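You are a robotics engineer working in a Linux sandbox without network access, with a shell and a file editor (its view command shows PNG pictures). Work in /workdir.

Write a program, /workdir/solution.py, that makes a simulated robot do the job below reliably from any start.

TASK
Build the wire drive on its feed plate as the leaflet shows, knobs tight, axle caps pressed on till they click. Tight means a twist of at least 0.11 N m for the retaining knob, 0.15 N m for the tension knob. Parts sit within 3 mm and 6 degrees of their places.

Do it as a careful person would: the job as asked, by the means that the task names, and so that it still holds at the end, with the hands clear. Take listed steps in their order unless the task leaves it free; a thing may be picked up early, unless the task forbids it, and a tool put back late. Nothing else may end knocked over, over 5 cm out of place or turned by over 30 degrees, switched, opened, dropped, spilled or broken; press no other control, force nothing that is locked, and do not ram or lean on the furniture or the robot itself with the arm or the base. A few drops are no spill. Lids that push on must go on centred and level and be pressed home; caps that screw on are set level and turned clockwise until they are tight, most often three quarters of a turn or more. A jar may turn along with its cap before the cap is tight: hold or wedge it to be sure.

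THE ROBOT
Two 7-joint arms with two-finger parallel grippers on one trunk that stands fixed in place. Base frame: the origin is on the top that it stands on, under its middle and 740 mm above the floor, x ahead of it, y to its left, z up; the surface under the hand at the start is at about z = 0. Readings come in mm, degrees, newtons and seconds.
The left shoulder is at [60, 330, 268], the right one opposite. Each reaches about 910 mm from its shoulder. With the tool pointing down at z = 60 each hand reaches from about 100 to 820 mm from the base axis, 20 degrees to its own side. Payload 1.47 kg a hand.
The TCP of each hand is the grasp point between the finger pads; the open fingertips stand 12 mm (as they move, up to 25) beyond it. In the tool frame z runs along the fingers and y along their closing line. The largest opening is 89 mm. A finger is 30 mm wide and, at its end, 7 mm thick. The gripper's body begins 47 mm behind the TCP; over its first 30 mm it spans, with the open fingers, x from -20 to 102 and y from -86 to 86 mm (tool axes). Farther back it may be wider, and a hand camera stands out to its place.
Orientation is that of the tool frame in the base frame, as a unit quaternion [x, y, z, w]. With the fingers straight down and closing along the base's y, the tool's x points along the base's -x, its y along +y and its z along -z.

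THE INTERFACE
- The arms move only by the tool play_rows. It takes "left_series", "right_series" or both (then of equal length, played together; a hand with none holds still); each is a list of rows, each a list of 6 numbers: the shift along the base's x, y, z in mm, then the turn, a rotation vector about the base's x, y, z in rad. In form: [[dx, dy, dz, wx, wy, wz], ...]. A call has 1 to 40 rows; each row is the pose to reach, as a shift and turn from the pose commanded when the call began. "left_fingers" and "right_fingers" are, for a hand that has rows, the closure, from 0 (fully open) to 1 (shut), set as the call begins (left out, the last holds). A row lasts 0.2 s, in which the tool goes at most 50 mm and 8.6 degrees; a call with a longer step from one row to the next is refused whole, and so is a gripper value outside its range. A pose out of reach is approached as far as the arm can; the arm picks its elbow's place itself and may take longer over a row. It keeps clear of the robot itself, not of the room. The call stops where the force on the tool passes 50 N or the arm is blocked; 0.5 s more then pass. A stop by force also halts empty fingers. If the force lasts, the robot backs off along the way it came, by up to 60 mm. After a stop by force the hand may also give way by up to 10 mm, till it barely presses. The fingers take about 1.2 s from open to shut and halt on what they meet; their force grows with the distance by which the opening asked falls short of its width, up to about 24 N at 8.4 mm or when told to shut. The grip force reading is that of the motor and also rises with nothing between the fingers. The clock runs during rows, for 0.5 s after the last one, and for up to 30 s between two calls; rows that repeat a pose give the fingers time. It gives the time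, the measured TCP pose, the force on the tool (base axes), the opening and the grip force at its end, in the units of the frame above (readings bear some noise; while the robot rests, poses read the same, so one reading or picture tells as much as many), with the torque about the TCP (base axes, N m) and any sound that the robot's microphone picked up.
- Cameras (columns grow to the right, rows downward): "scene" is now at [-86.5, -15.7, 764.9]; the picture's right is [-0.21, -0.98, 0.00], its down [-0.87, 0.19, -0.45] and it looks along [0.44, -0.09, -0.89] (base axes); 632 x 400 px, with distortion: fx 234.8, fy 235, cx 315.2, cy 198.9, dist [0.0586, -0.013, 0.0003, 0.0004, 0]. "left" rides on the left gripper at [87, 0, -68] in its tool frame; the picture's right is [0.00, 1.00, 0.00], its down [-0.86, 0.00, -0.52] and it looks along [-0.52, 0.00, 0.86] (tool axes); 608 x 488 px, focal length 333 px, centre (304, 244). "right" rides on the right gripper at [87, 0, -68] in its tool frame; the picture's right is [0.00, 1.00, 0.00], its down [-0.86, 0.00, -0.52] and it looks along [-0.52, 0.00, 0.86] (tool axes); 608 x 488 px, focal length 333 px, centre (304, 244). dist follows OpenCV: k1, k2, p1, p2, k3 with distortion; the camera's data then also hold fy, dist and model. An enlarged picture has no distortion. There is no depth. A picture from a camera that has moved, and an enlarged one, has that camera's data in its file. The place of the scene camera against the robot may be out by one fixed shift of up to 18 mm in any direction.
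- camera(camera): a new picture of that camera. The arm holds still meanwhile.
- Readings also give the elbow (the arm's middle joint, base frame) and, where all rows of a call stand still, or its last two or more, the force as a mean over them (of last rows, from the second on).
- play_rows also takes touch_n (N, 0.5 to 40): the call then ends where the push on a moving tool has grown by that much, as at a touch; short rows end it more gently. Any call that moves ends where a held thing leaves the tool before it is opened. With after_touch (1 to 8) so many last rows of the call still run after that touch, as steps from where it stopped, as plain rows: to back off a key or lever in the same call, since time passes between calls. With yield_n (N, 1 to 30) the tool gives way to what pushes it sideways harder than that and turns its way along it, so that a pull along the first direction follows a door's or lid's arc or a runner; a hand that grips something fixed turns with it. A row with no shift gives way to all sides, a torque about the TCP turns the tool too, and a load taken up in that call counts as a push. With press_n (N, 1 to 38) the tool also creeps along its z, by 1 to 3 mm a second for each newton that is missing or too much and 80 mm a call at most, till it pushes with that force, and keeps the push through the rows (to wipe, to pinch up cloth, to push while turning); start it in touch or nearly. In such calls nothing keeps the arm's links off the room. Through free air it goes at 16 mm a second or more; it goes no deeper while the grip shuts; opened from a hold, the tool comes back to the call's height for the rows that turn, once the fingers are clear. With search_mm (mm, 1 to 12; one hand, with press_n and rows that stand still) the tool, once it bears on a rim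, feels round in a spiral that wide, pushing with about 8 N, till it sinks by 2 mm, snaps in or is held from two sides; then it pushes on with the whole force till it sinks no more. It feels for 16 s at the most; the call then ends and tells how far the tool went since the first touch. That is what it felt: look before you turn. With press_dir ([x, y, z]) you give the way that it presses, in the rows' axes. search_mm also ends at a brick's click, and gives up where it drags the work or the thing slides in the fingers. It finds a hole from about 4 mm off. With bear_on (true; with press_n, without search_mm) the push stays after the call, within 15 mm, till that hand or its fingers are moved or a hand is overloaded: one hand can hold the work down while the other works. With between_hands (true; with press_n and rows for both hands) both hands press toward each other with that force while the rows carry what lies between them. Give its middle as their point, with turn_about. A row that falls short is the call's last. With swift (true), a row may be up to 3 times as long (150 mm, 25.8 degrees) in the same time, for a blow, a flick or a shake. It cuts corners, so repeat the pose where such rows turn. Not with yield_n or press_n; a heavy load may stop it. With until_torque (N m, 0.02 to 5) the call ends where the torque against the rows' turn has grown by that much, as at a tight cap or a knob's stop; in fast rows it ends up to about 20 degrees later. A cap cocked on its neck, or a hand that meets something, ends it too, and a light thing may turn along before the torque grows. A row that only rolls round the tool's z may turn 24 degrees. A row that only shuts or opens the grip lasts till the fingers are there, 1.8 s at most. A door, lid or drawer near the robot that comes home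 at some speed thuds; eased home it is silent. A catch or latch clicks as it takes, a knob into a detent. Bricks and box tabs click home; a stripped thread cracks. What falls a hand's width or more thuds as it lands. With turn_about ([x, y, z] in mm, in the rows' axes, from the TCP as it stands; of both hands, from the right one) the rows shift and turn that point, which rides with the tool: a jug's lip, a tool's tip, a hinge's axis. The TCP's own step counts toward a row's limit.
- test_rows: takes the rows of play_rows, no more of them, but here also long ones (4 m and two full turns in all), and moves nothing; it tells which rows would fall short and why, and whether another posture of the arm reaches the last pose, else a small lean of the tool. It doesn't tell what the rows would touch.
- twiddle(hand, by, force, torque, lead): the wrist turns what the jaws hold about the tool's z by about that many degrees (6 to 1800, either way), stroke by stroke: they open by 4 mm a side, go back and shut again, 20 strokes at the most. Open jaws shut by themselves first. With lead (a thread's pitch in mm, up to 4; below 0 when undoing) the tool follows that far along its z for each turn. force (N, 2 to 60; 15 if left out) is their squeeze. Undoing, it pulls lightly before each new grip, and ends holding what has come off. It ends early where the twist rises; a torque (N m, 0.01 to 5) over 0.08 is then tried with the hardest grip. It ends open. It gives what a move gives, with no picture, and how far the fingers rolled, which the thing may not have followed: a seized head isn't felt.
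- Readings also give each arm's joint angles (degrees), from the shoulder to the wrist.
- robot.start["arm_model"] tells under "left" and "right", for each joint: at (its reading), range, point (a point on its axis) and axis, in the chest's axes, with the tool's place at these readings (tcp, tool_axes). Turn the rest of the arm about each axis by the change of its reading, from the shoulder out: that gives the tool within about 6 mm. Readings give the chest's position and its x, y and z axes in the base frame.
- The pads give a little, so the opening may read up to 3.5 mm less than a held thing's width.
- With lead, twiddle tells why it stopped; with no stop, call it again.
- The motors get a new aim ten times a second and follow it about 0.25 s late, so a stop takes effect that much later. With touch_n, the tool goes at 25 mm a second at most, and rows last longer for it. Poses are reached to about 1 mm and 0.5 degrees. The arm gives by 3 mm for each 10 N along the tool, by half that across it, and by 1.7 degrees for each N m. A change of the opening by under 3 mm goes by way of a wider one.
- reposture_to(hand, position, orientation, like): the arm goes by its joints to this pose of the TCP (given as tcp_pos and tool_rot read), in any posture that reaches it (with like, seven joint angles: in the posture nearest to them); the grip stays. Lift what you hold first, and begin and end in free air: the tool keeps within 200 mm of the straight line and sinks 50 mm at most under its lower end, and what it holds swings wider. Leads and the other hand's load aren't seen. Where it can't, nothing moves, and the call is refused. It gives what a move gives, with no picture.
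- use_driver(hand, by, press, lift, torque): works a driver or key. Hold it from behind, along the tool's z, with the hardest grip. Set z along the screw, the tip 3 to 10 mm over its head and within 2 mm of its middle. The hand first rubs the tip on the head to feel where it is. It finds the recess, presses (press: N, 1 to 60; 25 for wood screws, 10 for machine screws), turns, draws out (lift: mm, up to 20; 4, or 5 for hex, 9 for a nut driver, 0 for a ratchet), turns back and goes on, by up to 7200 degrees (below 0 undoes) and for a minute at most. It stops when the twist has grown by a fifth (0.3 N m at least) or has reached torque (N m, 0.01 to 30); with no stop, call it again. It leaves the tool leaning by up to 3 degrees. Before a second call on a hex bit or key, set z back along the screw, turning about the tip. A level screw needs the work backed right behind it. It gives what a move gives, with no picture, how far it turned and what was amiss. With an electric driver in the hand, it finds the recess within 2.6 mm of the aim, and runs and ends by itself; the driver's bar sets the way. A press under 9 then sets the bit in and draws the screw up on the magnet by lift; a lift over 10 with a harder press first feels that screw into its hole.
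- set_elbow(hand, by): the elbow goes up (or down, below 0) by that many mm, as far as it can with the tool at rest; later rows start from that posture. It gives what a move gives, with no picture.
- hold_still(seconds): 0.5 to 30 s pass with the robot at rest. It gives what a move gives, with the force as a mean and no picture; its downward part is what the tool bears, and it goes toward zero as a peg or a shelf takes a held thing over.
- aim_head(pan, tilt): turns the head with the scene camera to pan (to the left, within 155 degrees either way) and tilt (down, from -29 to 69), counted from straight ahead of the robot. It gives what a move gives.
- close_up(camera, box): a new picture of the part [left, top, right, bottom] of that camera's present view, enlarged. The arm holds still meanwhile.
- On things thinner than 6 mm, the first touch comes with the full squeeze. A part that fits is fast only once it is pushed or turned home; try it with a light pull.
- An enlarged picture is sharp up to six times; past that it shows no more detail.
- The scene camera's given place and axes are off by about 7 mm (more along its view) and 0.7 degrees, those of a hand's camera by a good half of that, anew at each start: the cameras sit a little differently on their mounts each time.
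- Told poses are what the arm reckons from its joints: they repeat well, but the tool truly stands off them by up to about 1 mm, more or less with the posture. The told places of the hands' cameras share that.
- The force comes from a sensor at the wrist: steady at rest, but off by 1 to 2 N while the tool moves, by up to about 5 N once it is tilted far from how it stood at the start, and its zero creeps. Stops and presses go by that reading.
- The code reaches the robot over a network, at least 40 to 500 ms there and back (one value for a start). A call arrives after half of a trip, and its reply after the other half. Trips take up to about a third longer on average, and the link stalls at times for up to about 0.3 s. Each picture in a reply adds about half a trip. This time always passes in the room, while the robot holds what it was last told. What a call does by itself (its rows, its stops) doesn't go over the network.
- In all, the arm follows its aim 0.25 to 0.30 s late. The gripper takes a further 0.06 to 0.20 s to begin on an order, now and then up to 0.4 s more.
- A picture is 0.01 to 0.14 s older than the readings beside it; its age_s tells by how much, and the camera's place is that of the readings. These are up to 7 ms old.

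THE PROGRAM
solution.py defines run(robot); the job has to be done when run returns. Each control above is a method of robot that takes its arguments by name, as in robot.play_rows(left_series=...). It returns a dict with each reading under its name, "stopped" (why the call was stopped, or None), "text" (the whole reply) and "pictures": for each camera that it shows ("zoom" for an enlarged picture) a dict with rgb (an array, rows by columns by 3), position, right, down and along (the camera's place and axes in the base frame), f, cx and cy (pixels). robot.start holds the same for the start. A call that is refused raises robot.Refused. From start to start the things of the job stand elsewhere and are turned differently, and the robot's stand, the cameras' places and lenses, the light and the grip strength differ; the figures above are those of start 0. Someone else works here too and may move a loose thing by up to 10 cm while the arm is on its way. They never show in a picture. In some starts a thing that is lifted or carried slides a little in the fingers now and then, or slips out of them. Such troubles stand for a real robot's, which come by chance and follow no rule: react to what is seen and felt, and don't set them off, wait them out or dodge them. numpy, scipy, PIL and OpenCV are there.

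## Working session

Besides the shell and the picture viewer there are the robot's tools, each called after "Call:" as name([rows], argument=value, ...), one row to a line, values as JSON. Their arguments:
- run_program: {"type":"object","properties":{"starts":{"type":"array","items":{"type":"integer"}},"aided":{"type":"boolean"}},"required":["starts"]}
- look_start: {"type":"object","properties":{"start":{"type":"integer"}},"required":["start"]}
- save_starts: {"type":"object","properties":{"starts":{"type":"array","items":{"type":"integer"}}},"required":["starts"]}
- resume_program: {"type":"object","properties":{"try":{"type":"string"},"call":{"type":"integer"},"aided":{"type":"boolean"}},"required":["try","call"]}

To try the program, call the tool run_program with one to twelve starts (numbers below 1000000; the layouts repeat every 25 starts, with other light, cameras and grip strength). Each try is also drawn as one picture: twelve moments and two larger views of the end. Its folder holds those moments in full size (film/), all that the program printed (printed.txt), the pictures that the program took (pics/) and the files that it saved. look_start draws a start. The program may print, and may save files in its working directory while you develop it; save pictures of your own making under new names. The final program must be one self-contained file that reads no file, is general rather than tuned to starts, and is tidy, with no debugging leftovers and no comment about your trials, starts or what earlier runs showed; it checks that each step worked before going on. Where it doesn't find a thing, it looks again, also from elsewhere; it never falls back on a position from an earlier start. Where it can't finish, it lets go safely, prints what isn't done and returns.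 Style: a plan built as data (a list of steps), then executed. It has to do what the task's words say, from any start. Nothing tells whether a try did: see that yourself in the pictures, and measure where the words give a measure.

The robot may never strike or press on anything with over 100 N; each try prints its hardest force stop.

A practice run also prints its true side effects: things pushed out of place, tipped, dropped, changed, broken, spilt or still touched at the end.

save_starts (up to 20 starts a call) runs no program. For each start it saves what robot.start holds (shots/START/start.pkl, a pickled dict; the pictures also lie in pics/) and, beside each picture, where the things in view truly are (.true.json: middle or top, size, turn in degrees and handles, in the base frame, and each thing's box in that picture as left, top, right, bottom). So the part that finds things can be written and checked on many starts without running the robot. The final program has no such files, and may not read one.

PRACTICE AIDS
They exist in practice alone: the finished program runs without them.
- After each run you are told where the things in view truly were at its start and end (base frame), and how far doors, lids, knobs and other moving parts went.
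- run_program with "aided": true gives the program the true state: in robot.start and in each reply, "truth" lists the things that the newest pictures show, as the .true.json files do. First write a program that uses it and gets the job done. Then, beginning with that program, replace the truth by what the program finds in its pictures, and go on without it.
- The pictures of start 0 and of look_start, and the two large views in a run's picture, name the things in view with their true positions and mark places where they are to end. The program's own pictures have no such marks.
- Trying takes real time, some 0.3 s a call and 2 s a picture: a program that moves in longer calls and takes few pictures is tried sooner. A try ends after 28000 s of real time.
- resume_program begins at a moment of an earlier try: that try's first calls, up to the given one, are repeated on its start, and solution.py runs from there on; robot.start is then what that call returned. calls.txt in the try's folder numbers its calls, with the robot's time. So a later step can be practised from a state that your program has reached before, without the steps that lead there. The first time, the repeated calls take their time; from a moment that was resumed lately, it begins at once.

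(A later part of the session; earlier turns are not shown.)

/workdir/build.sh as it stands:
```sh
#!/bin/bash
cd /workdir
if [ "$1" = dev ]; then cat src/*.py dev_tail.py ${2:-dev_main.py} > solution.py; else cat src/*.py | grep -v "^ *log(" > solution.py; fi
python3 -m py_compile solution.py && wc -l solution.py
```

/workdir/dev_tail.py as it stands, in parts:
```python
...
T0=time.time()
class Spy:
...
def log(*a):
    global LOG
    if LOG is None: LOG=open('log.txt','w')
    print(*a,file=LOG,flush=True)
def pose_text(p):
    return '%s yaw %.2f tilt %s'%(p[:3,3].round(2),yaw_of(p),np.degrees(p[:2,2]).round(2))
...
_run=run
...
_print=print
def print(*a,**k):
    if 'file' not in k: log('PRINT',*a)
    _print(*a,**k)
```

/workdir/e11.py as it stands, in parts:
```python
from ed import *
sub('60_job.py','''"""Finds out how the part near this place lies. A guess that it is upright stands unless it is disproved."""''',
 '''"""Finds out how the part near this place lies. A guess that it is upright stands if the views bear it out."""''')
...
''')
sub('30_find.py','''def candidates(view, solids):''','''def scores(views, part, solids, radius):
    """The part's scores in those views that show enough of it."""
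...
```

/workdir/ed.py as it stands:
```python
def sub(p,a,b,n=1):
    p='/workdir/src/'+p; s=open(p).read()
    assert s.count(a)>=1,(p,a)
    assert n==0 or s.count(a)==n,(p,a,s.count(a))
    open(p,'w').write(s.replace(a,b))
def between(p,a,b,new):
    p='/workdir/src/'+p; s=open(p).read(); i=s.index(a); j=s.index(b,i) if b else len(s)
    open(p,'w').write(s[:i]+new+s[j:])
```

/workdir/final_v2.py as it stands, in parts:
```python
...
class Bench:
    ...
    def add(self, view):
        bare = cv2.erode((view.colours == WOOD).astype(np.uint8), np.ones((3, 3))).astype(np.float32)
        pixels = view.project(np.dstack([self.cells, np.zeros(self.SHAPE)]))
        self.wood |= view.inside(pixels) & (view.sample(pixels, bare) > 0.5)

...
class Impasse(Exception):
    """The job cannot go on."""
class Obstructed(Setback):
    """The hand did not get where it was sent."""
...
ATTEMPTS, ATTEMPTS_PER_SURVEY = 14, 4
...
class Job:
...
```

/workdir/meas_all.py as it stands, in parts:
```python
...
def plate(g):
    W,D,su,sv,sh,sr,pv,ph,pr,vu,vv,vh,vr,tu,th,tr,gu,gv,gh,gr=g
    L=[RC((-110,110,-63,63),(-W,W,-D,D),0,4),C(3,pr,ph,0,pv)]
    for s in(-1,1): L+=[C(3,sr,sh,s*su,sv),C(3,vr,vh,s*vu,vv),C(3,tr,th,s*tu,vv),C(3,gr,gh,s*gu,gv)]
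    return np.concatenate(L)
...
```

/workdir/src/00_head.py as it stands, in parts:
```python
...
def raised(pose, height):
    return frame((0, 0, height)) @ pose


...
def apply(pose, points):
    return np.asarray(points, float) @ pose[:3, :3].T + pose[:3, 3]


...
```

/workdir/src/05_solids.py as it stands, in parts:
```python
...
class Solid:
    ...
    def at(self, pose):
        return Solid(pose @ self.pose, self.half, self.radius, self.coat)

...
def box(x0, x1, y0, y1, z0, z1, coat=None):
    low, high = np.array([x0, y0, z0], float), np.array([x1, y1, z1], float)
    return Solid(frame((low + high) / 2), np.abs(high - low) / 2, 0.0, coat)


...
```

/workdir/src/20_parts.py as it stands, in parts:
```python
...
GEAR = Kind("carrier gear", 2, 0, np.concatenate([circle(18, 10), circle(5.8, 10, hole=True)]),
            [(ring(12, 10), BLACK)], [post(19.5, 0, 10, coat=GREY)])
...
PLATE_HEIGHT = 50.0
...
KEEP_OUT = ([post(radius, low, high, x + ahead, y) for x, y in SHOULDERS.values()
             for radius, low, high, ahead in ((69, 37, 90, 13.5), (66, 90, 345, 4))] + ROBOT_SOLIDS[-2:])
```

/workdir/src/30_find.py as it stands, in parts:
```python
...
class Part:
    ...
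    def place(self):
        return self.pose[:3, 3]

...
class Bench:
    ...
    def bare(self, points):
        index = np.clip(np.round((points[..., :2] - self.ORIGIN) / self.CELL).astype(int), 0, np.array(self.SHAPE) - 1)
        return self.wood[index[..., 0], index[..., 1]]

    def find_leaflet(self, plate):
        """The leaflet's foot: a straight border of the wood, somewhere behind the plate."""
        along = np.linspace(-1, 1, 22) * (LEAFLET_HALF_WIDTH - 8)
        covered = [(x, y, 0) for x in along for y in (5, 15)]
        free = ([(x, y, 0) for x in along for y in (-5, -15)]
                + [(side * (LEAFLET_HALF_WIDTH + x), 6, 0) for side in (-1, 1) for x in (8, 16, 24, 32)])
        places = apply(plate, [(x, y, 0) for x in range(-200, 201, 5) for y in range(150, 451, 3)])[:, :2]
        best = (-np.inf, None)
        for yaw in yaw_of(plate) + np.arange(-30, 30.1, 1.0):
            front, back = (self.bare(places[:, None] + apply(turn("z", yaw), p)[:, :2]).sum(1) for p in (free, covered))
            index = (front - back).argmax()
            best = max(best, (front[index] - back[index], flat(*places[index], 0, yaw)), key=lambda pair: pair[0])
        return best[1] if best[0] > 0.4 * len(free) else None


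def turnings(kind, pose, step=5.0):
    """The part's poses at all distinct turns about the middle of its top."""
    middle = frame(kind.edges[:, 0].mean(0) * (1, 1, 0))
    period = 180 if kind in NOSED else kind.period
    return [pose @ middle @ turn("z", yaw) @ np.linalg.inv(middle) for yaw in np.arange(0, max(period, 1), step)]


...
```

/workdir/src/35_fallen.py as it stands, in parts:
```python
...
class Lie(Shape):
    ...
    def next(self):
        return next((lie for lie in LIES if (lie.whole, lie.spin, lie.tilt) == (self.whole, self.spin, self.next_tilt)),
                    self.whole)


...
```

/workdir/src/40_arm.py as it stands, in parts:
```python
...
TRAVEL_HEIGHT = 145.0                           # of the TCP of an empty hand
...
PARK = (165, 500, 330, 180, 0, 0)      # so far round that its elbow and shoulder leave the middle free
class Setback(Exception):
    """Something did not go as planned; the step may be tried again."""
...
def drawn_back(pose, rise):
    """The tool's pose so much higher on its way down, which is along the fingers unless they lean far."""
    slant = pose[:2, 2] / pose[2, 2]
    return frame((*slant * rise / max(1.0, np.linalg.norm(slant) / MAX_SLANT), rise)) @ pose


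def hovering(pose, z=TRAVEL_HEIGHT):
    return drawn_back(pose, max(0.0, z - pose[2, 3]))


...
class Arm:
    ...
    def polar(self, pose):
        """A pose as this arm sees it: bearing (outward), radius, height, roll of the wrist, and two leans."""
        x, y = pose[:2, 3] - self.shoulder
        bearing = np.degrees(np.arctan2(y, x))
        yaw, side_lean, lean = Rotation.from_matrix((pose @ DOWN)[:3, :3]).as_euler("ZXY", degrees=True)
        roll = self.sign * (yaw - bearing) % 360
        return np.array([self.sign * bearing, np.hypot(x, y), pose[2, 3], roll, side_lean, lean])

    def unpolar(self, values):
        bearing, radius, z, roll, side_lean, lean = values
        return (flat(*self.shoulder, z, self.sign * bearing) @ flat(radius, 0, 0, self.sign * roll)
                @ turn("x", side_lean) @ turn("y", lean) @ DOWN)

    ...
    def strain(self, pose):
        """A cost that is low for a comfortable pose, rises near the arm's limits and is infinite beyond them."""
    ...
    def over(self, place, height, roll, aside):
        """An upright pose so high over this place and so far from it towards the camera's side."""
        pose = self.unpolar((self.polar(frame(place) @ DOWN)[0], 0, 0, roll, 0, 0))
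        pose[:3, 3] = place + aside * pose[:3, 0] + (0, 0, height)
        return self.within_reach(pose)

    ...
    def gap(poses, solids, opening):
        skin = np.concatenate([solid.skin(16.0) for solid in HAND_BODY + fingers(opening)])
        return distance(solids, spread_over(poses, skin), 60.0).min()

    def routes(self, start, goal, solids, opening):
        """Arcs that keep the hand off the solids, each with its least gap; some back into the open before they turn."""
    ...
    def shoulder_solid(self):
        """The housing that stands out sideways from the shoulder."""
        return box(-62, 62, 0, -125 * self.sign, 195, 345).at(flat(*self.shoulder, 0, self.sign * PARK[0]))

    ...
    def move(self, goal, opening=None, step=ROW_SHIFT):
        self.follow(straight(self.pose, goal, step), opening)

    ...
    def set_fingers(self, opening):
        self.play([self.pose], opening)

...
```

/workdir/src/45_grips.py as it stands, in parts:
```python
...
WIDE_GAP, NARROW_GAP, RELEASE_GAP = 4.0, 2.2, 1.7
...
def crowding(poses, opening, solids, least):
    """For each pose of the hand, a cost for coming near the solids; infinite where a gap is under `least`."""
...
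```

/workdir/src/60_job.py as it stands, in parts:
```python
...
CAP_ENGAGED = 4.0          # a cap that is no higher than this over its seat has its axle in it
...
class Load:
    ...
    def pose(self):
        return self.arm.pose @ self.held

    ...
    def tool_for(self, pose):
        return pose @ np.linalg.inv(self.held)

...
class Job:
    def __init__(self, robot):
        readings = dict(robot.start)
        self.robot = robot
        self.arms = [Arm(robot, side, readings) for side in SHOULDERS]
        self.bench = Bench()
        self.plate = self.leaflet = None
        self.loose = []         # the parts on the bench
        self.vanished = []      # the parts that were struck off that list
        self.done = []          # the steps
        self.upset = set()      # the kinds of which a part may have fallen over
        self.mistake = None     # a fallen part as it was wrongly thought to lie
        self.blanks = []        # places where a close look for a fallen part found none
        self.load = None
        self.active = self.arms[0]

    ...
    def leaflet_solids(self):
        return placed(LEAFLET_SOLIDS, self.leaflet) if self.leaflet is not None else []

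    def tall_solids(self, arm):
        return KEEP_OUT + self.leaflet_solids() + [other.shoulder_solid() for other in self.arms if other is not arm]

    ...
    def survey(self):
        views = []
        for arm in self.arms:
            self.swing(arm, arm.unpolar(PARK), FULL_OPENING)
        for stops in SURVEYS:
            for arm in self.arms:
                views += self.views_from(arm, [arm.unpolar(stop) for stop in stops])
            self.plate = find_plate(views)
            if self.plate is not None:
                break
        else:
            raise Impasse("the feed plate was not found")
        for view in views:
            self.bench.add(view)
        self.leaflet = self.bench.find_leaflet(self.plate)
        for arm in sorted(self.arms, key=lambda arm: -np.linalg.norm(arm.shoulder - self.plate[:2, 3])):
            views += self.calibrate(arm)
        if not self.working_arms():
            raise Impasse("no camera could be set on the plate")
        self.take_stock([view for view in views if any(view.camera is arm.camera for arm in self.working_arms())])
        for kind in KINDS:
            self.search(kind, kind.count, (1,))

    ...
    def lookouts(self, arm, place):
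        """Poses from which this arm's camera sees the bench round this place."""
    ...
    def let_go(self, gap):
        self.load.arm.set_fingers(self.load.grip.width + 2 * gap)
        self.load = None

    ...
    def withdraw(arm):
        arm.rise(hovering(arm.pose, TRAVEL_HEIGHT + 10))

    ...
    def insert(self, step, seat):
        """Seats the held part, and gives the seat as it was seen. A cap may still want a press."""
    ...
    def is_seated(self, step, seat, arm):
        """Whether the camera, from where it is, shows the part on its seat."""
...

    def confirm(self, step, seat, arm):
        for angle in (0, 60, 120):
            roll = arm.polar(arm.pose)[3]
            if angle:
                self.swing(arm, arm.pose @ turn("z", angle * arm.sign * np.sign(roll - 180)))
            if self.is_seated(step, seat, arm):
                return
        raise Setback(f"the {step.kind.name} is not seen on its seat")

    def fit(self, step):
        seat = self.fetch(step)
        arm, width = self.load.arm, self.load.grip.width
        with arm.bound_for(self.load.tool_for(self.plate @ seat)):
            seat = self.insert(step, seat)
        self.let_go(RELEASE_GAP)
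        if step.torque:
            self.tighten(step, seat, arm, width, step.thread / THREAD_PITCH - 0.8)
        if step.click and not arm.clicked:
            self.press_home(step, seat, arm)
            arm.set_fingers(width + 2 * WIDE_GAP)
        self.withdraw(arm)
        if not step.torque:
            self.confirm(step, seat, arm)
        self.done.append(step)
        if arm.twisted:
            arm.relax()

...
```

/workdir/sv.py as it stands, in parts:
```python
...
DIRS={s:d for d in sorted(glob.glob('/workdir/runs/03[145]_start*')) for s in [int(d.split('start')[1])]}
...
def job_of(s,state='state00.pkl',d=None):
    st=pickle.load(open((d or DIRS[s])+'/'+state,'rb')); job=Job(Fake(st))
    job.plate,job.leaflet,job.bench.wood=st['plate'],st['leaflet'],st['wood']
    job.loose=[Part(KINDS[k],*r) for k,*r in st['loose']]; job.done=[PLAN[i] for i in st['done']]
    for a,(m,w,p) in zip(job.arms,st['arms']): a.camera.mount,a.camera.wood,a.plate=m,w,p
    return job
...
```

View /workdir/v/m.png

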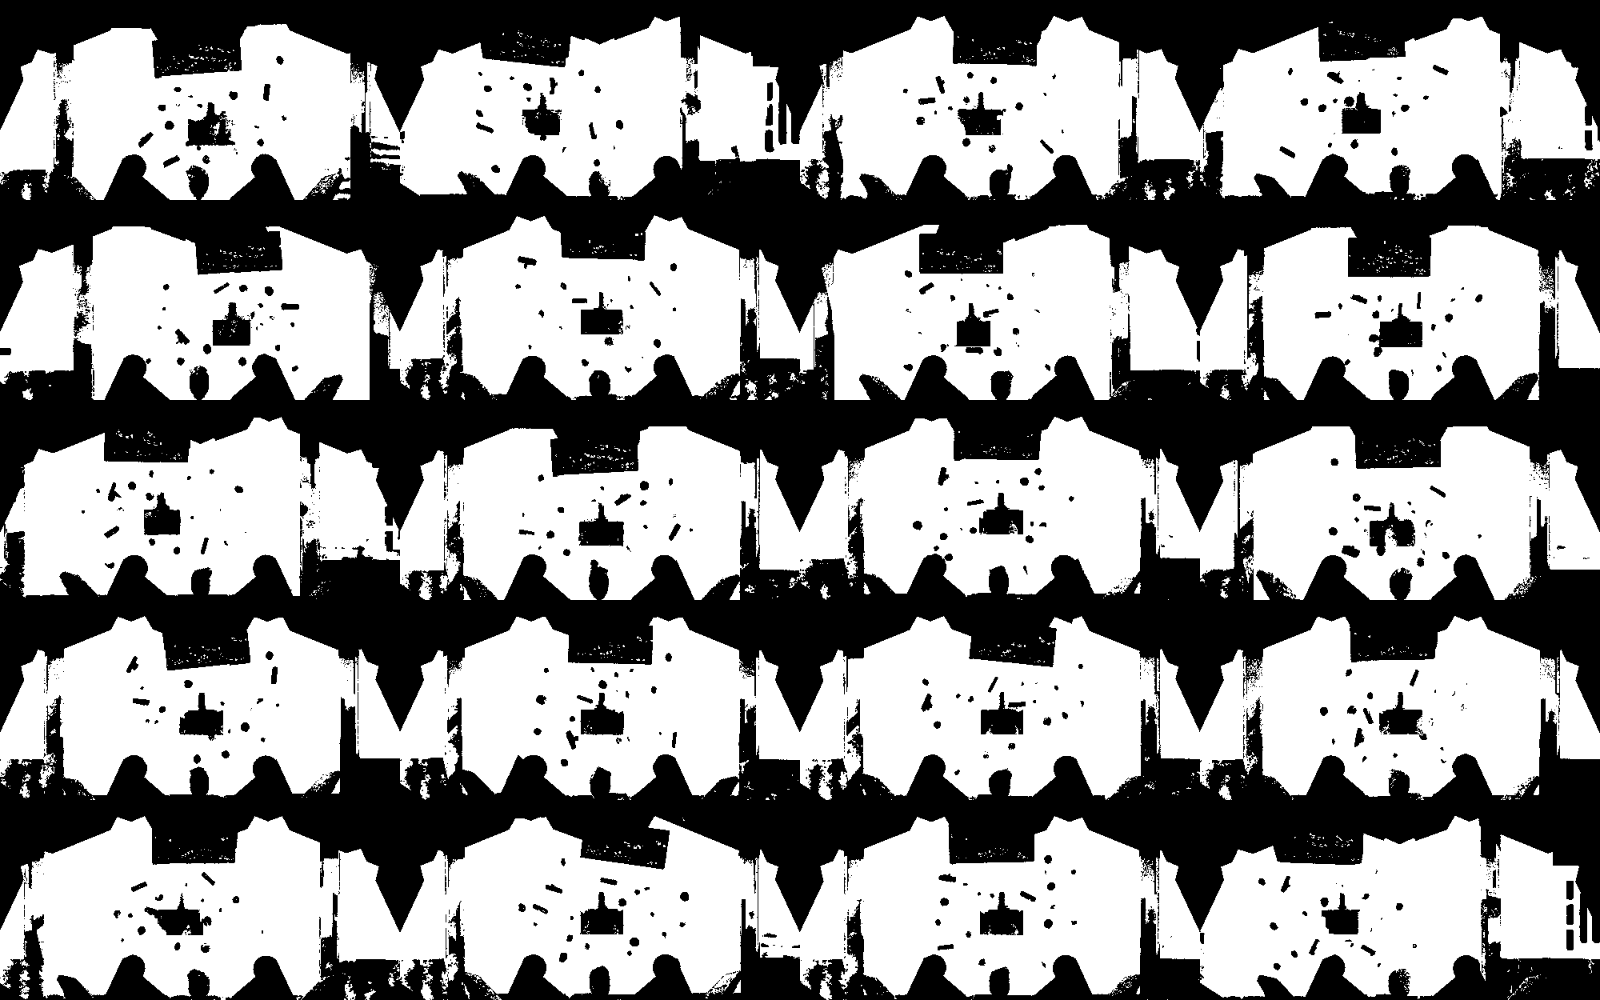

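```bash
cd /workdir && grep -n "KEEP_OUT" src/*.py | cut -c1-140; cat > e12.py <<'E'
from ed import *
sub('30_find.py','''        return best[1] if best[0] > 0.4 * len(free) else None
''','''        return best[1] if best[0] > 0.4 * len(free) else None

    def find_wall(self, plate):
        """The wall behind the bench, taken to begin a little short of the farthest wood that has been seen."""
        for depth in range(400, 800, 4):
            if self.bare(apply(plate, [(x, depth, 0) for x in range(-900, 900, 4)])).sum() < 25:
                break
        return box(-1500, 1500, depth - 12, depth + 200, -PLATE_HEIGHT, 1000).at(plate)
''')
s=open('src/60_job.py').read()
s=s.replace('KEEP_OUT','self.keep_out')
open('src/60_job.py','w').write(s)
sub('60_job.py','''        self.loose = []         # the parts on the bench
''','''        self.keep_out = KEEP_OUT
        self.loose = []         # the parts on the bench
''')
sub('60_job.py','''        self.leaflet = self.bench.find_leaflet(self.plate)
''','''        self.leaflet = self.bench.find_leaflet(self.plate)
        self.keep_out = KEEP_OUT + [self.bench.find_wall(self.plate)]
''')
sub('60_job.py','''    def confirm(self, step, seat, arm):
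        for angle''','''    def confirm(self, step, seat, arm):
        """Whether the part shows on its seat from one side or another."""
        for angle''')
sub('60_job.py','''            if self.is_seated(step, seat, arm):
                return
        raise Setback(f"the {step.kind.name} is not seen on its seat")
''','''            if self.is_seated(step, seat, arm):
                return True
        return False

    def fell_home(self, step, seat):
        """Whether the part has slipped out just above its seat and dropped onto that."""
        load, arm = self.load, self.load.arm
        if load.gripped or np.linalg.norm((load.pose - seat)[:2, 3]) > 15:
            return False
        arm.set_fingers(load.grip.width + 2 * RELEASE_GAP)
        self.withdraw(arm)
        arm.move(hovering(load.tool_for(seat), TRAVEL_HEIGHT + 10), load.grip.width + 2 * WIDE_GAP)
        if not self.confirm(step, raised(seat, step.thread + CAP_ENGAGED * step.click), arm):
            return False
        print(f"{step.name}: the {step.kind.name} has slipped out and dropped into place")
        self.load, arm.sounds = None, []
        return True
''')
sub('60_job.py','''            seat = self.insert(step, seat)
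        self.let_go(RELEASE_GAP)
''','''            try:
                seat = self.insert(step, seat)
                self.let_go(RELEASE_GAP)
            except Setback:
                seat = arm.plate @ seat
                if not self.fell_home(step, seat):
                    raise
''')
sub('60_job.py','''        if not step.torque:
            self.confirm(step, seat, arm)
''','''        if not step.torque and not self.confirm(step, seat, arm):
            raise Setback(f"the {step.kind.name} is not seen on its seat")
''')
E
python3 e12.py; awk 'length>120 && !/^ *log\(/ {print FILENAME": "FNR": "$0}' src/*.py; cat dev_tail.py; cat dev_tort2.py; cat sv.py | head -40; sed -n 1,104p src/05_solids.py | grep -n "def distance" -A22
```

```text
src/20_parts.py:122:KEEP_OUT = ([post(radius, low, high, x + ahead, y) for x, y in SHOULDERS.values()
src/60_job.py:87:        return KEEP_OUT + self.leaflet_solids() + [other.shoulder_solid() for other in self.arms if other is not arm]
src/60_job.py:312:            lambda part, grip: holds(part.kind, part.pose, grip, grip.opening, self.solids(part) + KEEP_OUT, 1.5))
src/60_job.py:399:            costs = np.minimum(crowding(poses, arm.opening, self.solids() + KEEP_OUT, 0.5), 20) - 4 * gaps
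src/60_job.py:407:        room = distance(self.solids() + KEEP_OUT + [UNDER_PLATE.at(self.plate)], places + (0, 0, 5), 150.0)
src/60_job.py:426:                    costs += crowding([drawn_back(pick, rise) for pick in picks], grip.opening, solids + KEEP_OUT, 6.0)
src/60_job.py: 88:         return self.keep_out + self.leaflet_solids() + [other.shoulder_solid() for other in self.arms if other is not arm]
src/60_job.py: 428:                     costs += crowding([drawn_back(pick, rise) for pick in picks], grip.opening, solids + self.keep_out, 6.0)


# ================= DEV
import re, pickle, os, time, sys
np.set_printoptions(suppress=True, precision=2, linewidth=200)
T0=time.time()
class Spy:
    def __init__(s, robot, n=0):
        s.r=robot; s.start=robot.start; s.Refused=robot.Refused; s.n=n; s.truth=None; s.t=0
    def __getattr__(s, name):
        def f(**kw):
            s.n+=1
            try: out=getattr(s.r,name)(**kw)
            except s.Refused as e:
                log('REFUSED',name,e); raise
            s.t=out.get('t',s.t)
            if out.get('truth'): s.truth=out['truth']
            side=kw.get('hand') or ('left' if 'left_series' in kw else 'right')
            if name in('camera','close_up'): log(f'#{s.n}',name,kw['camera'])
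            elif name=='test_rows': log(f'#{s.n}',name,re.sub(r'row \d+(, \d+)+ ','',out['text'])[:170])
            else:
                rows=kw.get(side+'_series',[])
                log(f'#{s.n} t{s.t:.0f} r{time.time()-T0:.0f}',name.replace('play_rows',''),side,len(rows),np.round(rows[-1][:3],1) if rows else '',{k:(round(v,2) if isinstance(v,float) else v) for k,v in kw.items() if 'series' not in k and k not in('position','orientation','like')},
                    '->',out.get(side+'_tcp_pos'),'F',out.get(side+'_force'),'Mz',(out.get(side+'_wrist_torque') or [0,0,0])[2],'J',' '.join(str(round(j)) for j in out.get(side+'_joint angles',[])),'w',out.get(side+'_grip_width'),(out.get('stopped') or '')[:90],
                    {k:v for k,v in out.items() if not k.startswith(('left','right','chest','head','stopped')) and k not in('t','text','stopped','pictures','truth')} or '')
                if name not in('play_rows','reposture_to') or 'press_n' in kw or 'out of reach' in out['text'] or 'ound' in out['text']: log('   TEXT',' | '.join(l for l in out['text'].split('\n') if not l.startswith(('left_','right_','chest','head','t:','left joints allow','right joints allow'))))
            return out
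        return f
LOG=None
def log(*a):
    global LOG
    if LOG is None: LOG=open('log.txt','w')
    print(*a,file=LOG,flush=True)
def pose_text(p):
    return '%s yaw %.2f tilt %s'%(p[:3,3].round(2),yaw_of(p),np.degrees(p[:2,2]).round(2))
_measure=measure
NM=[0]
def measure(view,edges,pose,spread,solids=(),*a,**k):
    out,share=_measure(view,edges,pose,spread,solids,*a,**k)
    NM[0]+=1
    m=edges[:,0].mean(0)
    log('   measure',NM[0],sys._getframe(1).f_code.co_name,'d',(apply(out,m)-apply(pose,m)).round(2),'dyaw %.2f'%wrap(yaw_of(out)-yaw_of(pose)),'tilt',np.degrees(out[:2,2]).round(2),'share %.2f'%share,'n',view.sees(apply(pose,edges[:,0]),solids).sum())
    im=view.rgb.copy(); e=edges[view.sees(apply(pose,edges[:,0]),solids)]
    for p in view.project(apply(out,e[:,0])): cv2.circle(im,(int(p[0]*16),int(p[1]*16)),18,(0,255,0),-1,cv2.LINE_AA,4)
    cv2.imwrite('m%03d.jpg'%NM[0],im[...,::-1])
    return out,share
def save(job,spy):
    st=dict(n=spy.n,plate=job.plate,leaflet=job.leaflet,wood=job.bench.wood,active=job.arms.index(job.active),loose=[((KINDS+LIES).index(p.kind),p.pose,p.score,p.nose) for p in job.loose if not p.kind.perched],done=[PLAN.index(s) for s in job.done],
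            arms=[(a.camera.mount,a.camera.wood,a.plate) for a in job.arms],pics={k:{**v} for k,v in spy.start['pictures'].items()})
    pickle.dump(st,open('state%02d.pkl'%len(job.done),'wb')); log('== state',len(job.done),'call',spy.n)
def load(robot,path):
    st=pickle.load(open(path,'rb')); spy=Spy(robot,st['n']); spy.start=dict(spy.start); spy.start['pictures']=st['pics']; job=Job(spy)
    job.plate,job.leaflet,job.bench.wood=st['plate'],st['leaflet'],st['wood']
    job.loose=[Part((KINDS+LIES)[k],*r) for k,*r in st['loose']]; job.done=[PLAN[i] for i in st['done']]
    for a,(m,w,p) in zip(job.arms,st['arms']): a.camera.mount,a.camera.wood,a.plate=m,w,p
    job.active=job.arms[st.get('active',0)]
    return job,spy
_run=run
_carry=Job.carry_out
def carry_out(self,step):
    if not self.done: log('LOOSE',[(p.kind.name,p.place[:2].round().tolist(),round(p.score,2)) for p in self.loose],'plate',pose_text(self.plate),[a.plate is not None for a in self.arms],'leaflet',None if self.leaflet is None else pose_text(self.leaflet))
    save(self,self.robot); log('=====',step.name)
    return _carry(self,step)
Job.carry_out=carry_out
_print=print
def print(*a,**k):
    if 'file' not in k: log('PRINT',*a)
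    _print(*a,**k)

RNG=np.random.default_rng(0); TORT=set(); MODE=['plate']
_insert=Job.insert
def insert(self,step,seat):
    load,arm=self.load,self.load.arm
    if step not in TORT and RNG.random()<0.5:
        for _ in range(20):
            if MODE[0]=='plate' or not self.loose:
                target=apply(self.plate,(RNG.uniform(-105,105),RNG.uniform(-58,58),0)); what='plate'
            else:
                other=self.loose[RNG.integers(len(self.loose))]; what=other.kind.name
                target=other.middle+apply(turn('z',RNG.uniform(0,360)),(RNG.uniform(8,25),0,0))
            pose=arm.plate@seat; pose=frame(np.array([*target[:2],CARRY_HEIGHT])-apply(pose,step.kind.middle*(1,1,0)))@pose
            tool=load.tool_for(pose)
            if arm.strain(tool)<2.5 and arm.gap([tool],self.tall_solids(arm),60)>25 and self.can_visit(arm,tool,tool):
                TORT.add(step); self.travel(arm,tool); arm.set_fingers(load.grip.width+16)
                log('TORTURE',step.name,'on',what,target.round(),'uv',apply(np.linalg.inv(self.plate),target).round())
                raise Setback('torture')
    TORT.add(step)
    return _insert(self,step,seat)
Job.insert=insert
_stand=Job.stand_up
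def stand_up(self,part):
    lie=part.kind; log('STAND',lie.name,'perched' if lie.perched else '',round(lie.tilt),round(lie.spin),pose_text(part.pose))
    return _stand(self,part)
Job.stand_up=stand_up
def run(robot):
    global RNG
    seed=int(abs(robot.start['left_tcp_pos'][0])*10); RNG=np.random.default_rng(seed)
    n=int(os.getcwd().split('start')[-1]) if 'start' in os.getcwd() else seed
    MODE[0]='plate' if n%2 else 'parts'
    _run(Spy(robot)); _print('real %.0f s'%(time.time()-T0))
from dv import *
from t_hard import truth
from colstat import tpose
DIRS={s:d for d in sorted(glob.glob('/workdir/runs/03[145]_start*')) for s in [int(d.split('start')[1])]}
class Fake:
    class Refused(Exception): pass
    def __init__(s,st): s.start={'pictures':st['pics']}
def job_of(s,state='state00.pkl',d=None):
    st=pickle.load(open((d or DIRS[s])+'/'+state,'rb')); job=Job(Fake(st))
    job.plate,job.leaflet,job.bench.wood=st['plate'],st['leaflet'],st['wood']
    job.loose=[Part(KINDS[k],*r) for k,*r in st['loose']]; job.done=[PLAN[i] for i in st['done']]
    for a,(m,w,p) in zip(job.arms,st['arms']): a.camera.mount,a.camera.wood,a.plate=m,w,p
    return job
def views_of(s,job,n=8):
    fs=[f for f in sorted(glob.glob(DIRS[s]+'/pics/*.png')) if '/000_' not in f and 'zoom' not in f][:n]
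    return [View(loadpic(f),job.arms['right' in f].camera) for f in fs]
def crops(views,place,half=45,size=200,z=15):
    out=[]
    for v in views:
        p=v.project([*place[:2],z])
        if v.inside(p,5) and v.sees(np.array([[*place[:2],z+10.]]))[0]:
            r=half*v.scale([*place[:2],z])
            M=np.array([[size/2/r,0,size/2-p[0]*size/2/r],[0,size/2/r,size/2-p[1]*size/2/r]])
            out.append(cv2.warpAffine(v.rgb,M,(size,size),flags=cv2.INTER_CUBIC))
    return out
def sheet(rows,n=8,size=200,path='/workdir/v/m.png'):
    im=np.zeros((len(rows)*size,n*size,3),np.uint8)
    for i,r in enumerate(rows):
        for j,c in enumerate(r[:n]): im[i*size:(i+1)*size,j*size:(j+1)*size]=c
    cv2.imwrite(path,im[...,::-1])
if __name__=='__main__':
    rows=[]
    for s,place in ((5,(195,-47)),(12,(396,-299)),(18,(362,-262))):
        job=job_of(s); rows.append(crops(views_of(s,job,16),place))
    for s in (13,18,1):
        job=job_of(s); T=[tpose(t) for t in truth(s) if t['name']=='centre guide'][0][1]
        for p in job.loose:
            if p.kind is CENTRE and np.linalg.norm(p.place-T[:3,3])>10 and np.linalg.norm(p.place[:2]-(362,-262))>20:
                print(s,p.place,p.score); rows.append(crops(views_of(s,job,16),p.place))
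    sheet(rows)
17:    def distance(self, points):
18-        local = np.abs((points - self.pose[:3, 3]) @ self.pose[:3, :3]) - self.half
19-        x, y, z = local[..., 0] + self.radius, local[..., 1] + self.radius, local[..., 2]
20-        side = np.hypot(np.maximum(x, 0), np.maximum(y, 0)) + np.minimum(np.maximum(x, y), 0) - self.radius
21-        return np.hypot(np.maximum(side, 0), np.maximum(z, 0)) + np.minimum(np.maximum(side, z), 0)
22-
23-    def skin(self, pitch):
24-        """Points on the surface."""
25-        axes = [np.linspace(-1, 1, int(np.ceil(2 * h / pitch)) + 1) for h in self.half]
26-        unit = np.stack(np.meshgrid(*axes), -1).reshape(-1, 3)
27-        unit = unit[np.abs(unit).max(1) == 1]
28-        if self.radius:
29-            flat_part = unit[:, :2]
30-            flat_part *= (np.abs(flat_part).max(1) / np.maximum(np.linalg.norm(flat_part, axis=1), 1e-9))[:, None]
31-        return apply(self.pose, unit * self.half)
32-
33-    def corners(self):
34-        """Points whose hull is the solid."""
35-        angles = np.linspace(0, 2 * np.pi, 24, endpoint=False)
36-        rim = np.column_stack([np.cos(angles), np.sin(angles)]) if self.radius else itertools.product((-1, 1), repeat=2)
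37-        return apply(self.pose, np.array([(x, y, z) for x, y in rim for z in (-1, 1)]) * self.half)
38-
39-
--
53:def distance(solids, points, limit=40.0):
54-    """How far each point is from the nearest solid, up to the limit."""
55-    points = np.asarray(points, float)
56-    out = np.full(points.shape[:-1], limit)
57-    low, high = points.reshape(-1, 3).min(0) - limit, points.reshape(-1, 3).max(0) + limit
58-    for solid in solids:
59-        extent, middle = np.abs(solid.pose[:3, :3]) @ solid.half, solid.pose[:3, 3]
60-        if (middle + extent > low).all() and (middle - extent < high).all():
61-            out = np.minimum(out, solid.distance(points))
62-    return out
63-
64-
65-def hidden(solids, points, eye):
66-    """Which points have a solid between them and the eye."""
67-    start, towards = np.asarray(points, float), eye - np.asarray(points, float)
68-    blocked = np.zeros(len(start), bool)
69-    first = 2.0 / np.linalg.norm(towards, axis=1)
70-    for solid in solids:
71-        origin, ray = (start - solid.pose[:3, 3]) @ solid.pose[:3, :3], towards @ solid.pose[:3, :3] + 1e-9
72-        bounds = np.sort([(-solid.half - origin) / ray, (solid.half - origin) / ray], axis=0)
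73-        enter, leave = np.maximum(bounds[0].max(1), first), np.minimum(bounds[1].min(1), 0.95)
74-        if solid.radius:
75-            nearest = np.clip(-(origin * ray)[:, :2].sum(1) / (ray[:, :2] ** 2).sum(1), enter, leave)
```

```bash
cd /workdir && cat > e13.py <<'E'
from ed import *
sub('60_job.py','''        return self.keep_out + self.leaflet_solids() + [other.shoulder_solid() for other in self.arms if other is not arm]
''','''        shoulders = [other.shoulder_solid() for other in self.arms if other is not arm]
        return self.keep_out + self.leaflet_solids() + shoulders
''')
sub('60_job.py','''                    costs += crowding([drawn_back(pick, rise) for pick in picks], grip.opening, solids + self.keep_out, 6.0)
''','''                    poses = [drawn_back(pick, rise) for pick in picks]
                    costs += crowding(poses, grip.opening, solids + self.keep_out, 6.0)
''')
sub('dev_tail.py','x','x') if False else None
E
python3 e13.py; sed -i "s/^    job.active=job.arms\[st.get('active',0)\]/    job.keep_out=KEEP_OUT+[job.bench.find_wall(job.plate)]\n&/" dev_tail.py; grep -n keep_out dev_tail.py
(time python3 t_re.py 049_start47 049_start33) 2>&1 | cut -c1-150
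cat > t_w2.py <<'E'
from sv import *
import sys
def one(d):
    job=job_of(0,d=d); wall=job.bench.find_wall(job.plate); true=[box(-1500,1500,520,700,-50,1000).at(job.plate)]
    depth=apply(np.linalg.inv(job.plate),wall.pose[:3,3])[1]-wall.half[1]
    n=hit=lost=hit2=0; L=[]; worst=99
    for arm in job.arms:
        job.keep_out=KEEP_OUT; old=job.tall_solids(arm)
        job.keep_out=KEEP_OUT+[wall]; new=job.tall_solids(arm)
        goals=[]
        for p in job.loose[::2]+[Part(GEAR,job.plate)]:
            goals+=[('h',g) for roll in (60,180,300) if np.isfinite(arm.strain(g:=arm.over(p.place*(1,1,0),145,roll,0))) and np.linalg.norm(g[:2,3]-p.place[:2])<2 and arm.gap([g],old,40)>5]
        for p in job.loose[1::4]+[Part(GEAR,job.plate)]:
            goals+=[('l',g) for g in job.lookouts(arm,p.place)]
        above=arm.over(job.plate[:3,3],110,180,0)
        for t,g in goals:
            for a,b in ((arm.unpolar(PARK),g),(g,above)):
                op=88.8 if t=='l' else 45
                o=next(arm.routes(a,b,old,op),None)
                if o is None: continue
                n+=1; gap=arm.gap(o[0],true,op)
                if gap>40: continue
                hit+=gap<0
                r=next(arm.routes(a,b,new,op),None)
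                if r is None: lost+=1; L.append((t,arm.side[0],a is g,arm.polar(g)[:4].round().tolist()))
                else: worst=min(worst,arm.gap(r[0],true,op))
    return f"{d[5:]} plate {job.plate[:2,3].round()} depth {depth:.0f} routes {n} would hit {hit} lost {lost} worst gap now {worst:.0f} {L[:4]}"
if __name__=='__main__':
    import multiprocessing as mp
    with mp.Pool(2) as P:
        for r in P.imap(one,['runs/049_start47','runs/049_start33']+[DIRS[s] for s in (4,6,7,11,1,19)]+['runs/046_start21']): print(r,flush=True)
E
time python3 t_w2.py
```

```text
56:    job.keep_out=KEEP_OUT+[job.bench.find_wall(job.plate)]
049_start47 16 19 [(' guard', [337.0, 97.0], -161, np.float64(1.0)), (' lever', [531.0, 233.0], -66, np.float64(0.82)), (' lever', [425.0, -111.0], 11
049_start33 16 19 [(' guard', [443.0, 438.0], 159, np.float64(0.95)), (' lever', [173.0, -22.0], 163, np.float64(0.81)), (' lever', [239.0, 444.0], -5

real	0m37.903s
user	1m6.493s
sys	0m0.900smultiprocessing.pool.RemoteTraceback: 
"""
Traceback (most recent call last):
  File "/workdir/t_w2.py", line 14, in one
    goals+=[('l',g) for g in job.lookouts(arm,p.place)]
                             ~~~~~~~~~~~~^^^^^^^^^^^^^
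  File "<string>", line 1734, in lookouts
  File "<string>", line 1734, in <lambda>
  File "<string>", line 1107, in pose
  File "<string>", line 1103, in reading
KeyError: 'left_tcp_pos'
"""

The above exception was the direct cause of the following exception:

Traceback (most recent call last):
  File "/workdir/t_w2.py", line 31, in <module>
    for r in P.imap(one,['runs/049_start47','runs/049_start33']+[DIRS[s] for s in (4,6,7,11,1,19)]+['runs/046_start21']): print(r,flush=True)
             ~~~~~~^^^^^^^^^^^^^^^^^^^^^^^^^^^^^^^^^^^^^^^^^^^^^^^^^^^^^^^^^^^^^^^^^^^^^^^^^^^^^^^^^^^^^^^^^^^^^^^^^^^^^
KeyError: 'left_tcp_pos'

real	0m1.305s
user	0m1.132s
sys	0m0.153s
```

```bash
cd /workdir && sed -i "s/^        job.keep_out=KEEP_OUT; old=/        arm.readings[arm.side+'_tcp_pos']=[300,0,300]; arm.readings[arm.side+'_tool_rot']=[0,1,0,0]\n&/" t_w2.py && time python3 t_w2.py
```

```text
049_start47 plate [200. -11.] depth 500 routes 165 would hit 0 lost 0 worst gap now 99 []
049_start33 plate [301. 190.] depth 492 routes 162 would hit 1 lost 0 worst gap now 51 []
dir/runs/031_start4 plate [ 251. -160.] depth 504 routes 154 would hit 0 lost 0 worst gap now 33 []
dir/runs/034_start6 plate [251. 139.] depth 512 routes 156 would hit 0 lost 0 worst gap now 27 []
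dir/runs/031_start7 plate [250. -10.] depth 508 routes 174 would hit 0 lost 0 worst gap now 99 []
dir/runs/034_start11 plate [250.  40.] depth 508 routes 166 would hit 0 lost 0 worst gap now 99 []
dir/runs/031_start1 plate [300. 289.] depth 496 routes 146 would hit 1 lost 0 worst gap now 53 []
dir/runs/035_start19 plate [299. 290.] depth 488 routes 150 would hit 0 lost 0 worst gap now 60 []
046_start21 plate [ 251. -160.] depth 512 routes 156 would hit 0 lost 0 worst gap now 40 []
real	0m18.070s
user	0m32.238s
sys	0m0.167s
```

```bash
cd /workdir && cat > dev_tort3.py <<'E'

RNG=np.random.default_rng(0); TORT=set(); ATTEMPTS=4
_lower=Job.lower
def lower(self,step,seen,search):
    load,arm=self.load,self.load.arm
    if time.time()-T0>2100: raise Impasse('time')
    if step not in TORT and RNG.random()<0.7:
        TORT.add(step); lead=step.entry-step.seat[2,3]-step.thread; goal=raised(load.tool_for(seen),step.thread); h=RNG.uniform(2.5,12)
        arm.move(raised(goal,lead+12),step=12); arm.move(raised(goal,lead+h),step=3)
        arm.set_fingers(load.grip.width+5); arm.set_fingers(0)
        log('TORTURE',step.name,'h',round(h,1),'opening',arm.opening,'gripped',load.gripped)
        raise Obstructed('torture')
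    TORT.add(step)
    return _lower(self,step,seen,search)
Job.lower=lower
_stand=Job.stand_up
def stand_up(self,part):
    lie=part.kind; log('STAND',lie.name,'perched' if lie.perched else '',round(lie.tilt),round(lie.spin),pose_text(part.pose))
    return _stand(self,part)
Job.stand_up=stand_up
def run(robot):
    global RNG
    RNG=np.random.default_rng(int(abs(robot.start['left_tcp_pos'][0])*10))
    _run(Spy(robot)); _print('real %.0f s'%(time.time()-T0))
E
./build.sh dev dev_tort3.py
```

```text
2344 solution.py
```

Call:
run_program(starts=[0,5,6])

```text
start 0: the program ran to its end; ended at 1333 s after 626 calls; force stops 0; side effects: none; picture: runs/050_start0/film.png
truly, at the start (base frame, mm): pressure lever middle [90.0, 137.0, 17.0], turned -64.0 degrees; carrier gear middle [98.0, -37.0, 5.0], turned 75.0 degrees; grooved drive roller middle [269.0, 145.0, 8.0], turned -28.0 degrees; smooth pressure roller middle [359.0, 179.0, 8.0], turned -103.0 degrees; pressure lever middle [435.0, -332.0, 17.0], turned -6.0 degrees; carrier gear middle [184.0, -305.0, 5.0], turned -115.0 degrees; grooved drive roller middle [419.0, -171.0, 8.0], turned -89.0 degrees; smooth pressure roller middle [588.0, -397.0, 8.0], turned -11.0 degrees; motor pinion middle [449.0, 105.0, 13.0], turned 2.0 degrees; inlet guide middle [412.0, 47.0, 18.0], turned 92.0 degrees; centre guide middle [145.0, -180.0, 18.0], turned 169.0 degrees; outlet guide middle [257.0, -288.0, 18.0], turned 66.0 degrees; gear guard middle [210.0, 273.0, 15.0], turned -45.0 degrees; retaining knob middle [367.0, -6.0, 8.0], turned 121.0 degrees; tension knob middle [373.0, 102.0, 20.0], turned 108.0 degrees; axle cap middle [177.0, 55.0, 7.0], turned 20.0 degrees
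truly, at the end (base frame, mm): pressure lever middle [291.0, -120.0, 67.0], turned -90.0 degrees; carrier gear middle [249.0, -28.0, 55.0], turned 38.0 degrees; grooved drive roller middle [249.0, -28.0, 68.0], turned -77.0 degrees; smooth pressure roller middle [292.0, -28.0, 68.0], turned -85.0 degrees; pressure lever middle [291.0, 1.0, 67.0], turned 92.0 degrees; carrier gear middle [249.0, -92.0, 55.0], turned -45.0 degrees; grooved drive roller middle [250.0, -92.0, 68.0], turned -121.0 degrees; smooth pressure roller middle [291.0, -91.0, 68.0], turned -62.0 degrees; motor pinion middle [231.0, -60.0, 63.0], turned -49.0 degrees; inlet guide middle [270.0, 7.0, 68.0], turned -90.0 degrees; centre guide middle [270.0, -60.0, 68.0], turned 90.0 degrees; outlet guide middle [270.0, -127.0, 68.0], turned -90.0 degrees; gear guard middle [214.0, -60.0, 65.0], turned -90.0 degrees; retaining knob middle [249.0, -92.0, 85.0], turned -140.0 degrees; tension knob middle [291.0, 29.0, 80.0], turned 55.0 degrees; axle cap middle [291.0, -92.0, 84.0], turned -23.0 degrees
step 2: pressure lever on the wire-in side: the pressure lever has slipped out and dropped into place
step 2: pressure lever on the torch side: the pressure lever has slipped out and dropped into place
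step 3: inlet guide on the wire-in side: torture
step 4: carrier gear on the torch side: the carrier gear has slipped out and dropped into place
step 5: drive roller on the wire-in side: the drive roller has slipped out and dropped into place
step 5: drive roller on the torch side: the drive roller has slipped out and dropped into place
step 6: pressure roller on the torch side: the pressure roller has slipped out and dropped into place
step 7: axle cap on the wire-in side: the axle cap has slipped out and dropped into place
step 8: retaining knob on the wire-in side: the retaining knob has slipped out and dropped into place
step 8: retaining knob on the torch side: the retaining knob has slipped out and dropped into place
step 9: tension knob on the wire-in side: the tension knob has slipped out and dropped into place
step 9: tension knob on the torch side: the tension knob has slipped out and dropped into place
step 10: gear guard: the gear guard has slipped out and dropped into place
The wire drive is built.
real 1817 s

start 5: the program ran to its end; ended at 1352 s after 677 calls; force stops 0; side effects: none; picture: runs/050_start5/film.png
truly, at the start (base frame, mm): pressure lever middle [394.0, 98.0, 17.0], turned 91.0 degrees; carrier gear middle [465.0, 176.0, 5.0], turned -16.0 degrees; grooved drive roller middle [194.0, -46.0, 8.0], turned -41.0 degrees; smooth pressure roller middle [327.0, 287.0, 8.0], turned 63.0 degrees; pressure lever middle [452.0, -279.0, 17.0], turned 37.0 degrees; carrier gear middle [559.0, -372.0, 5.0], turned 45.0 degrees; grooved drive roller middle [183.0, -288.0, 8.0], turned 151.0 degrees; smooth pressure roller middle [501.0, -150.0, 8.0], turned -41.0 degrees; motor pinion middle [91.0, 73.0, 13.0],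 turned -150.0 degrees; inlet guide middle [342.0, -375.0, 18.0], turned 178.0 degrees; centre guide middle [119.0, -211.0, 18.0], turned 17.0 degrees; outlet guide middle [384.0, -62.0, 18.0], turned 4.0 degrees; gear guard middle [572.0, 365.0, 15.0], turned 78.0 degrees; retaining knob middle [461.0, 405.0, 8.0], turned 131.0 degrees; tension knob middle [258.0, 194.0, 20.0], turned -62.0 degrees; axle cap middle [167.0, 346.0, 7.0], turned -85.0 degrees
truly, at the end (base frame, mm): pressure lever middle [341.0, -70.0, 67.0], turned -91.0 degrees; carrier gear middle [299.0, -42.0, 55.0], turned 25.0 degrees; grooved drive roller middle [300.0, 22.0, 68.0], turned -121.0 degrees; smooth pressure roller middle [341.0, 22.0, 68.0], turned 74.0 degrees; pressure lever middle [341.0, 51.0, 67.0], turned 90.0 degrees; carrier gear middle [300.0, 22.0, 55.0], turned 149.0 degrees; grooved drive roller middle [299.0, -41.0, 68.0], turned 55.0 degrees; smooth pressure roller middle [341.0, -41.0, 68.0], turned 95.0 degrees; motor pinion middle [281.0, -10.0, 63.0], turned -139.0 degrees; inlet guide middle [320.0, 57.0, 68.0], turned -90.0 degrees; centre guide middle [320.0, -10.0, 68.0], turned -90.0 degrees; outlet guide middle [320.0, -77.0, 68.0], turned -90.0 degrees; gear guard middle [264.0, -9.0, 65.0], turned -90.0 degrees; retaining knob middle [299.0, -42.0, 85.0], turned 157.0 degrees; tension knob middle [341.0, 79.0, 80.0], turned -26.0 degrees; axle cap middle [341.0, -41.0, 84.0], turned -69.0 degrees
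step 2: pressure lever on the torch side: the pressure lever has slipped out and dropped into place
step 3: centre guide: the centre guide has slipped out and dropped into place
step 3: outlet guide on the torch side: torture
step 4: carrier gear on the wire-in side: the carrier gear has slipped out and dropped into place
step 4: carrier gear on the torch side: the carrier gear has slipped out and dropped into place
step 5: drive roller on the wire-in side: the drive roller has slipped out and dropped into place
step 6: pressure roller on the torch side: the pressure roller has slipped out and dropped into place
step 7: axle cap on the wire-in side: the axle cap has slipped out and dropped into place
step 7: axle cap on the torch side: the axle cap has slipped out and dropped into place
step 8: retaining knob on the wire-in side: the retaining knob has slipped out and dropped into place
step 8: retaining knob on the torch side: the retaining knob has slipped out and dropped into place
step 9: tension knob on the torch side: the tension knob has slipped out and dropped into place
The wire drive is built.
real 1857 s

start 6: the program ran to its end; ended at 2232 s after 972 calls; force stops 0; side effects: none; picture: runs/050_start6/film.png
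truly, at the start (base frame, mm): pressure lever middle [151.0, 127.0, 17.0], turned 89.0 degrees; carrier gear middle [166.0, 286.0, 5.0], turned -179.0 degrees; grooved drive roller middle [523.0, 459.0, 8.0], turned -158.0 degrees; smooth pressure roller middle [149.0, 13.0, 8.0], turned -138.0 degrees; pressure lever middle [337.0, 47.0, 17.0], turned -77.0 degrees; carrier gear middle [245.0, -74.0, 5.0], turned 32.0 degrees; grooved drive roller middle [414.0, -50.0, 8.0], turned -11.0 degrees; smooth pressure roller middle [522.0, -160.0, 8.0], turned 161.0 degrees; motor pinion middle [407.0, 237.0, 13.0], turned 139.0 degrees; inlet guide middle [492.0, 199.0, 18.0], turned 132.0 degrees; centre guide middle [184.0, -79.0, 18.0], turned -109.0 degrees; outlet guide middle [473.0, 66.0, 18.0], turned -137.0 degrees; gear guard middle [445.0, 360.0, 15.0], turned 120.0 degrees; retaining knob middle [71.0, -226.0, 8.0], turned 92.0 degrees; tension knob middle [344.0, -178.0, 20.0], turned -94.0 degrees; axle cap middle [456.0, 4.0, 7.0], turned 144.0 degrees
truly, at the end (base frame, mm): pressure lever middle [291.0, 79.0, 67.0], turned -89.0 degrees; carrier gear middle [249.0, 108.0, 55.0], turned -63.0 degrees; grooved drive roller middle [249.0, 108.0, 68.0], turned 121.0 degrees; smooth pressure roller middle [291.0, 172.0, 68.0], turned -36.0 degrees; pressure lever middle [291.0, 200.0, 67.0], turned 90.0 degrees; carrier gear middle [249.0, 172.0, 55.0], turned 6.0 degrees; grooved drive roller middle [250.0, 172.0, 68.0], turned 43.0 degrees; smooth pressure roller middle [291.0, 107.0, 68.0], turned 111.0 degrees; motor pinion middle [231.0, 140.0, 63.0], turned 121.0 degrees; inlet guide middle [270.0, 207.0, 68.0], turned -90.0 degrees; centre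 guide middle [270.0, 140.0, 68.0], turned -90.0 degrees; outlet guide middle [270.0, 73.0, 68.0], turned -90.0 degrees; gear guard middle [445.0, 360.0, 15.0], turned 120.0 degrees; retaining knob middle [249.0, 172.0, 85.0], turned -149.0 degrees; axle cap middle [290.0, 108.0, 84.0], turned 170.0 degrees; retaining knob middle [249.0, 108.0, 91.0], turned 81.0 degrees
step 2: pressure lever on the wire-in side: torture
step 3: inlet guide on the wire-in side: the inlet guide has slipped out and dropped into place
step 4: carrier gear on the wire-in side: the carrier gear has slipped out and dropped into place
step 4: carrier gear on the torch side: the carrier gear has slipped out and dropped into place
step 5: drive roller on the torch side: the drive roller has slipped out and dropped into place
step 6: pressure roller on the wire-in side: the pressure roller has slipped out and dropped into place
step 7: axle cap on the wire-in side: the axle cap has slipped out and dropped into place
step 7: axle cap on the torch side: the axle cap has slipped out and dropped into place
step 8: retaining knob on the wire-in side: the retaining knob has slipped out and dropped into place
step 8: retaining knob on the torch side: torture
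step 8: retaining knob on the torch side: the left hand was stopped: stopped in row 4 (left hand): the held thing left the tool; the commanded pose is now the measured one
Stopping: no retaining knob was found
Not done: step 8: retaining knob on the torch side; step 9: tension knob on the wire-in side; step 9: tension knob on the torch side; step 10: gear guard
real 2865 s
```

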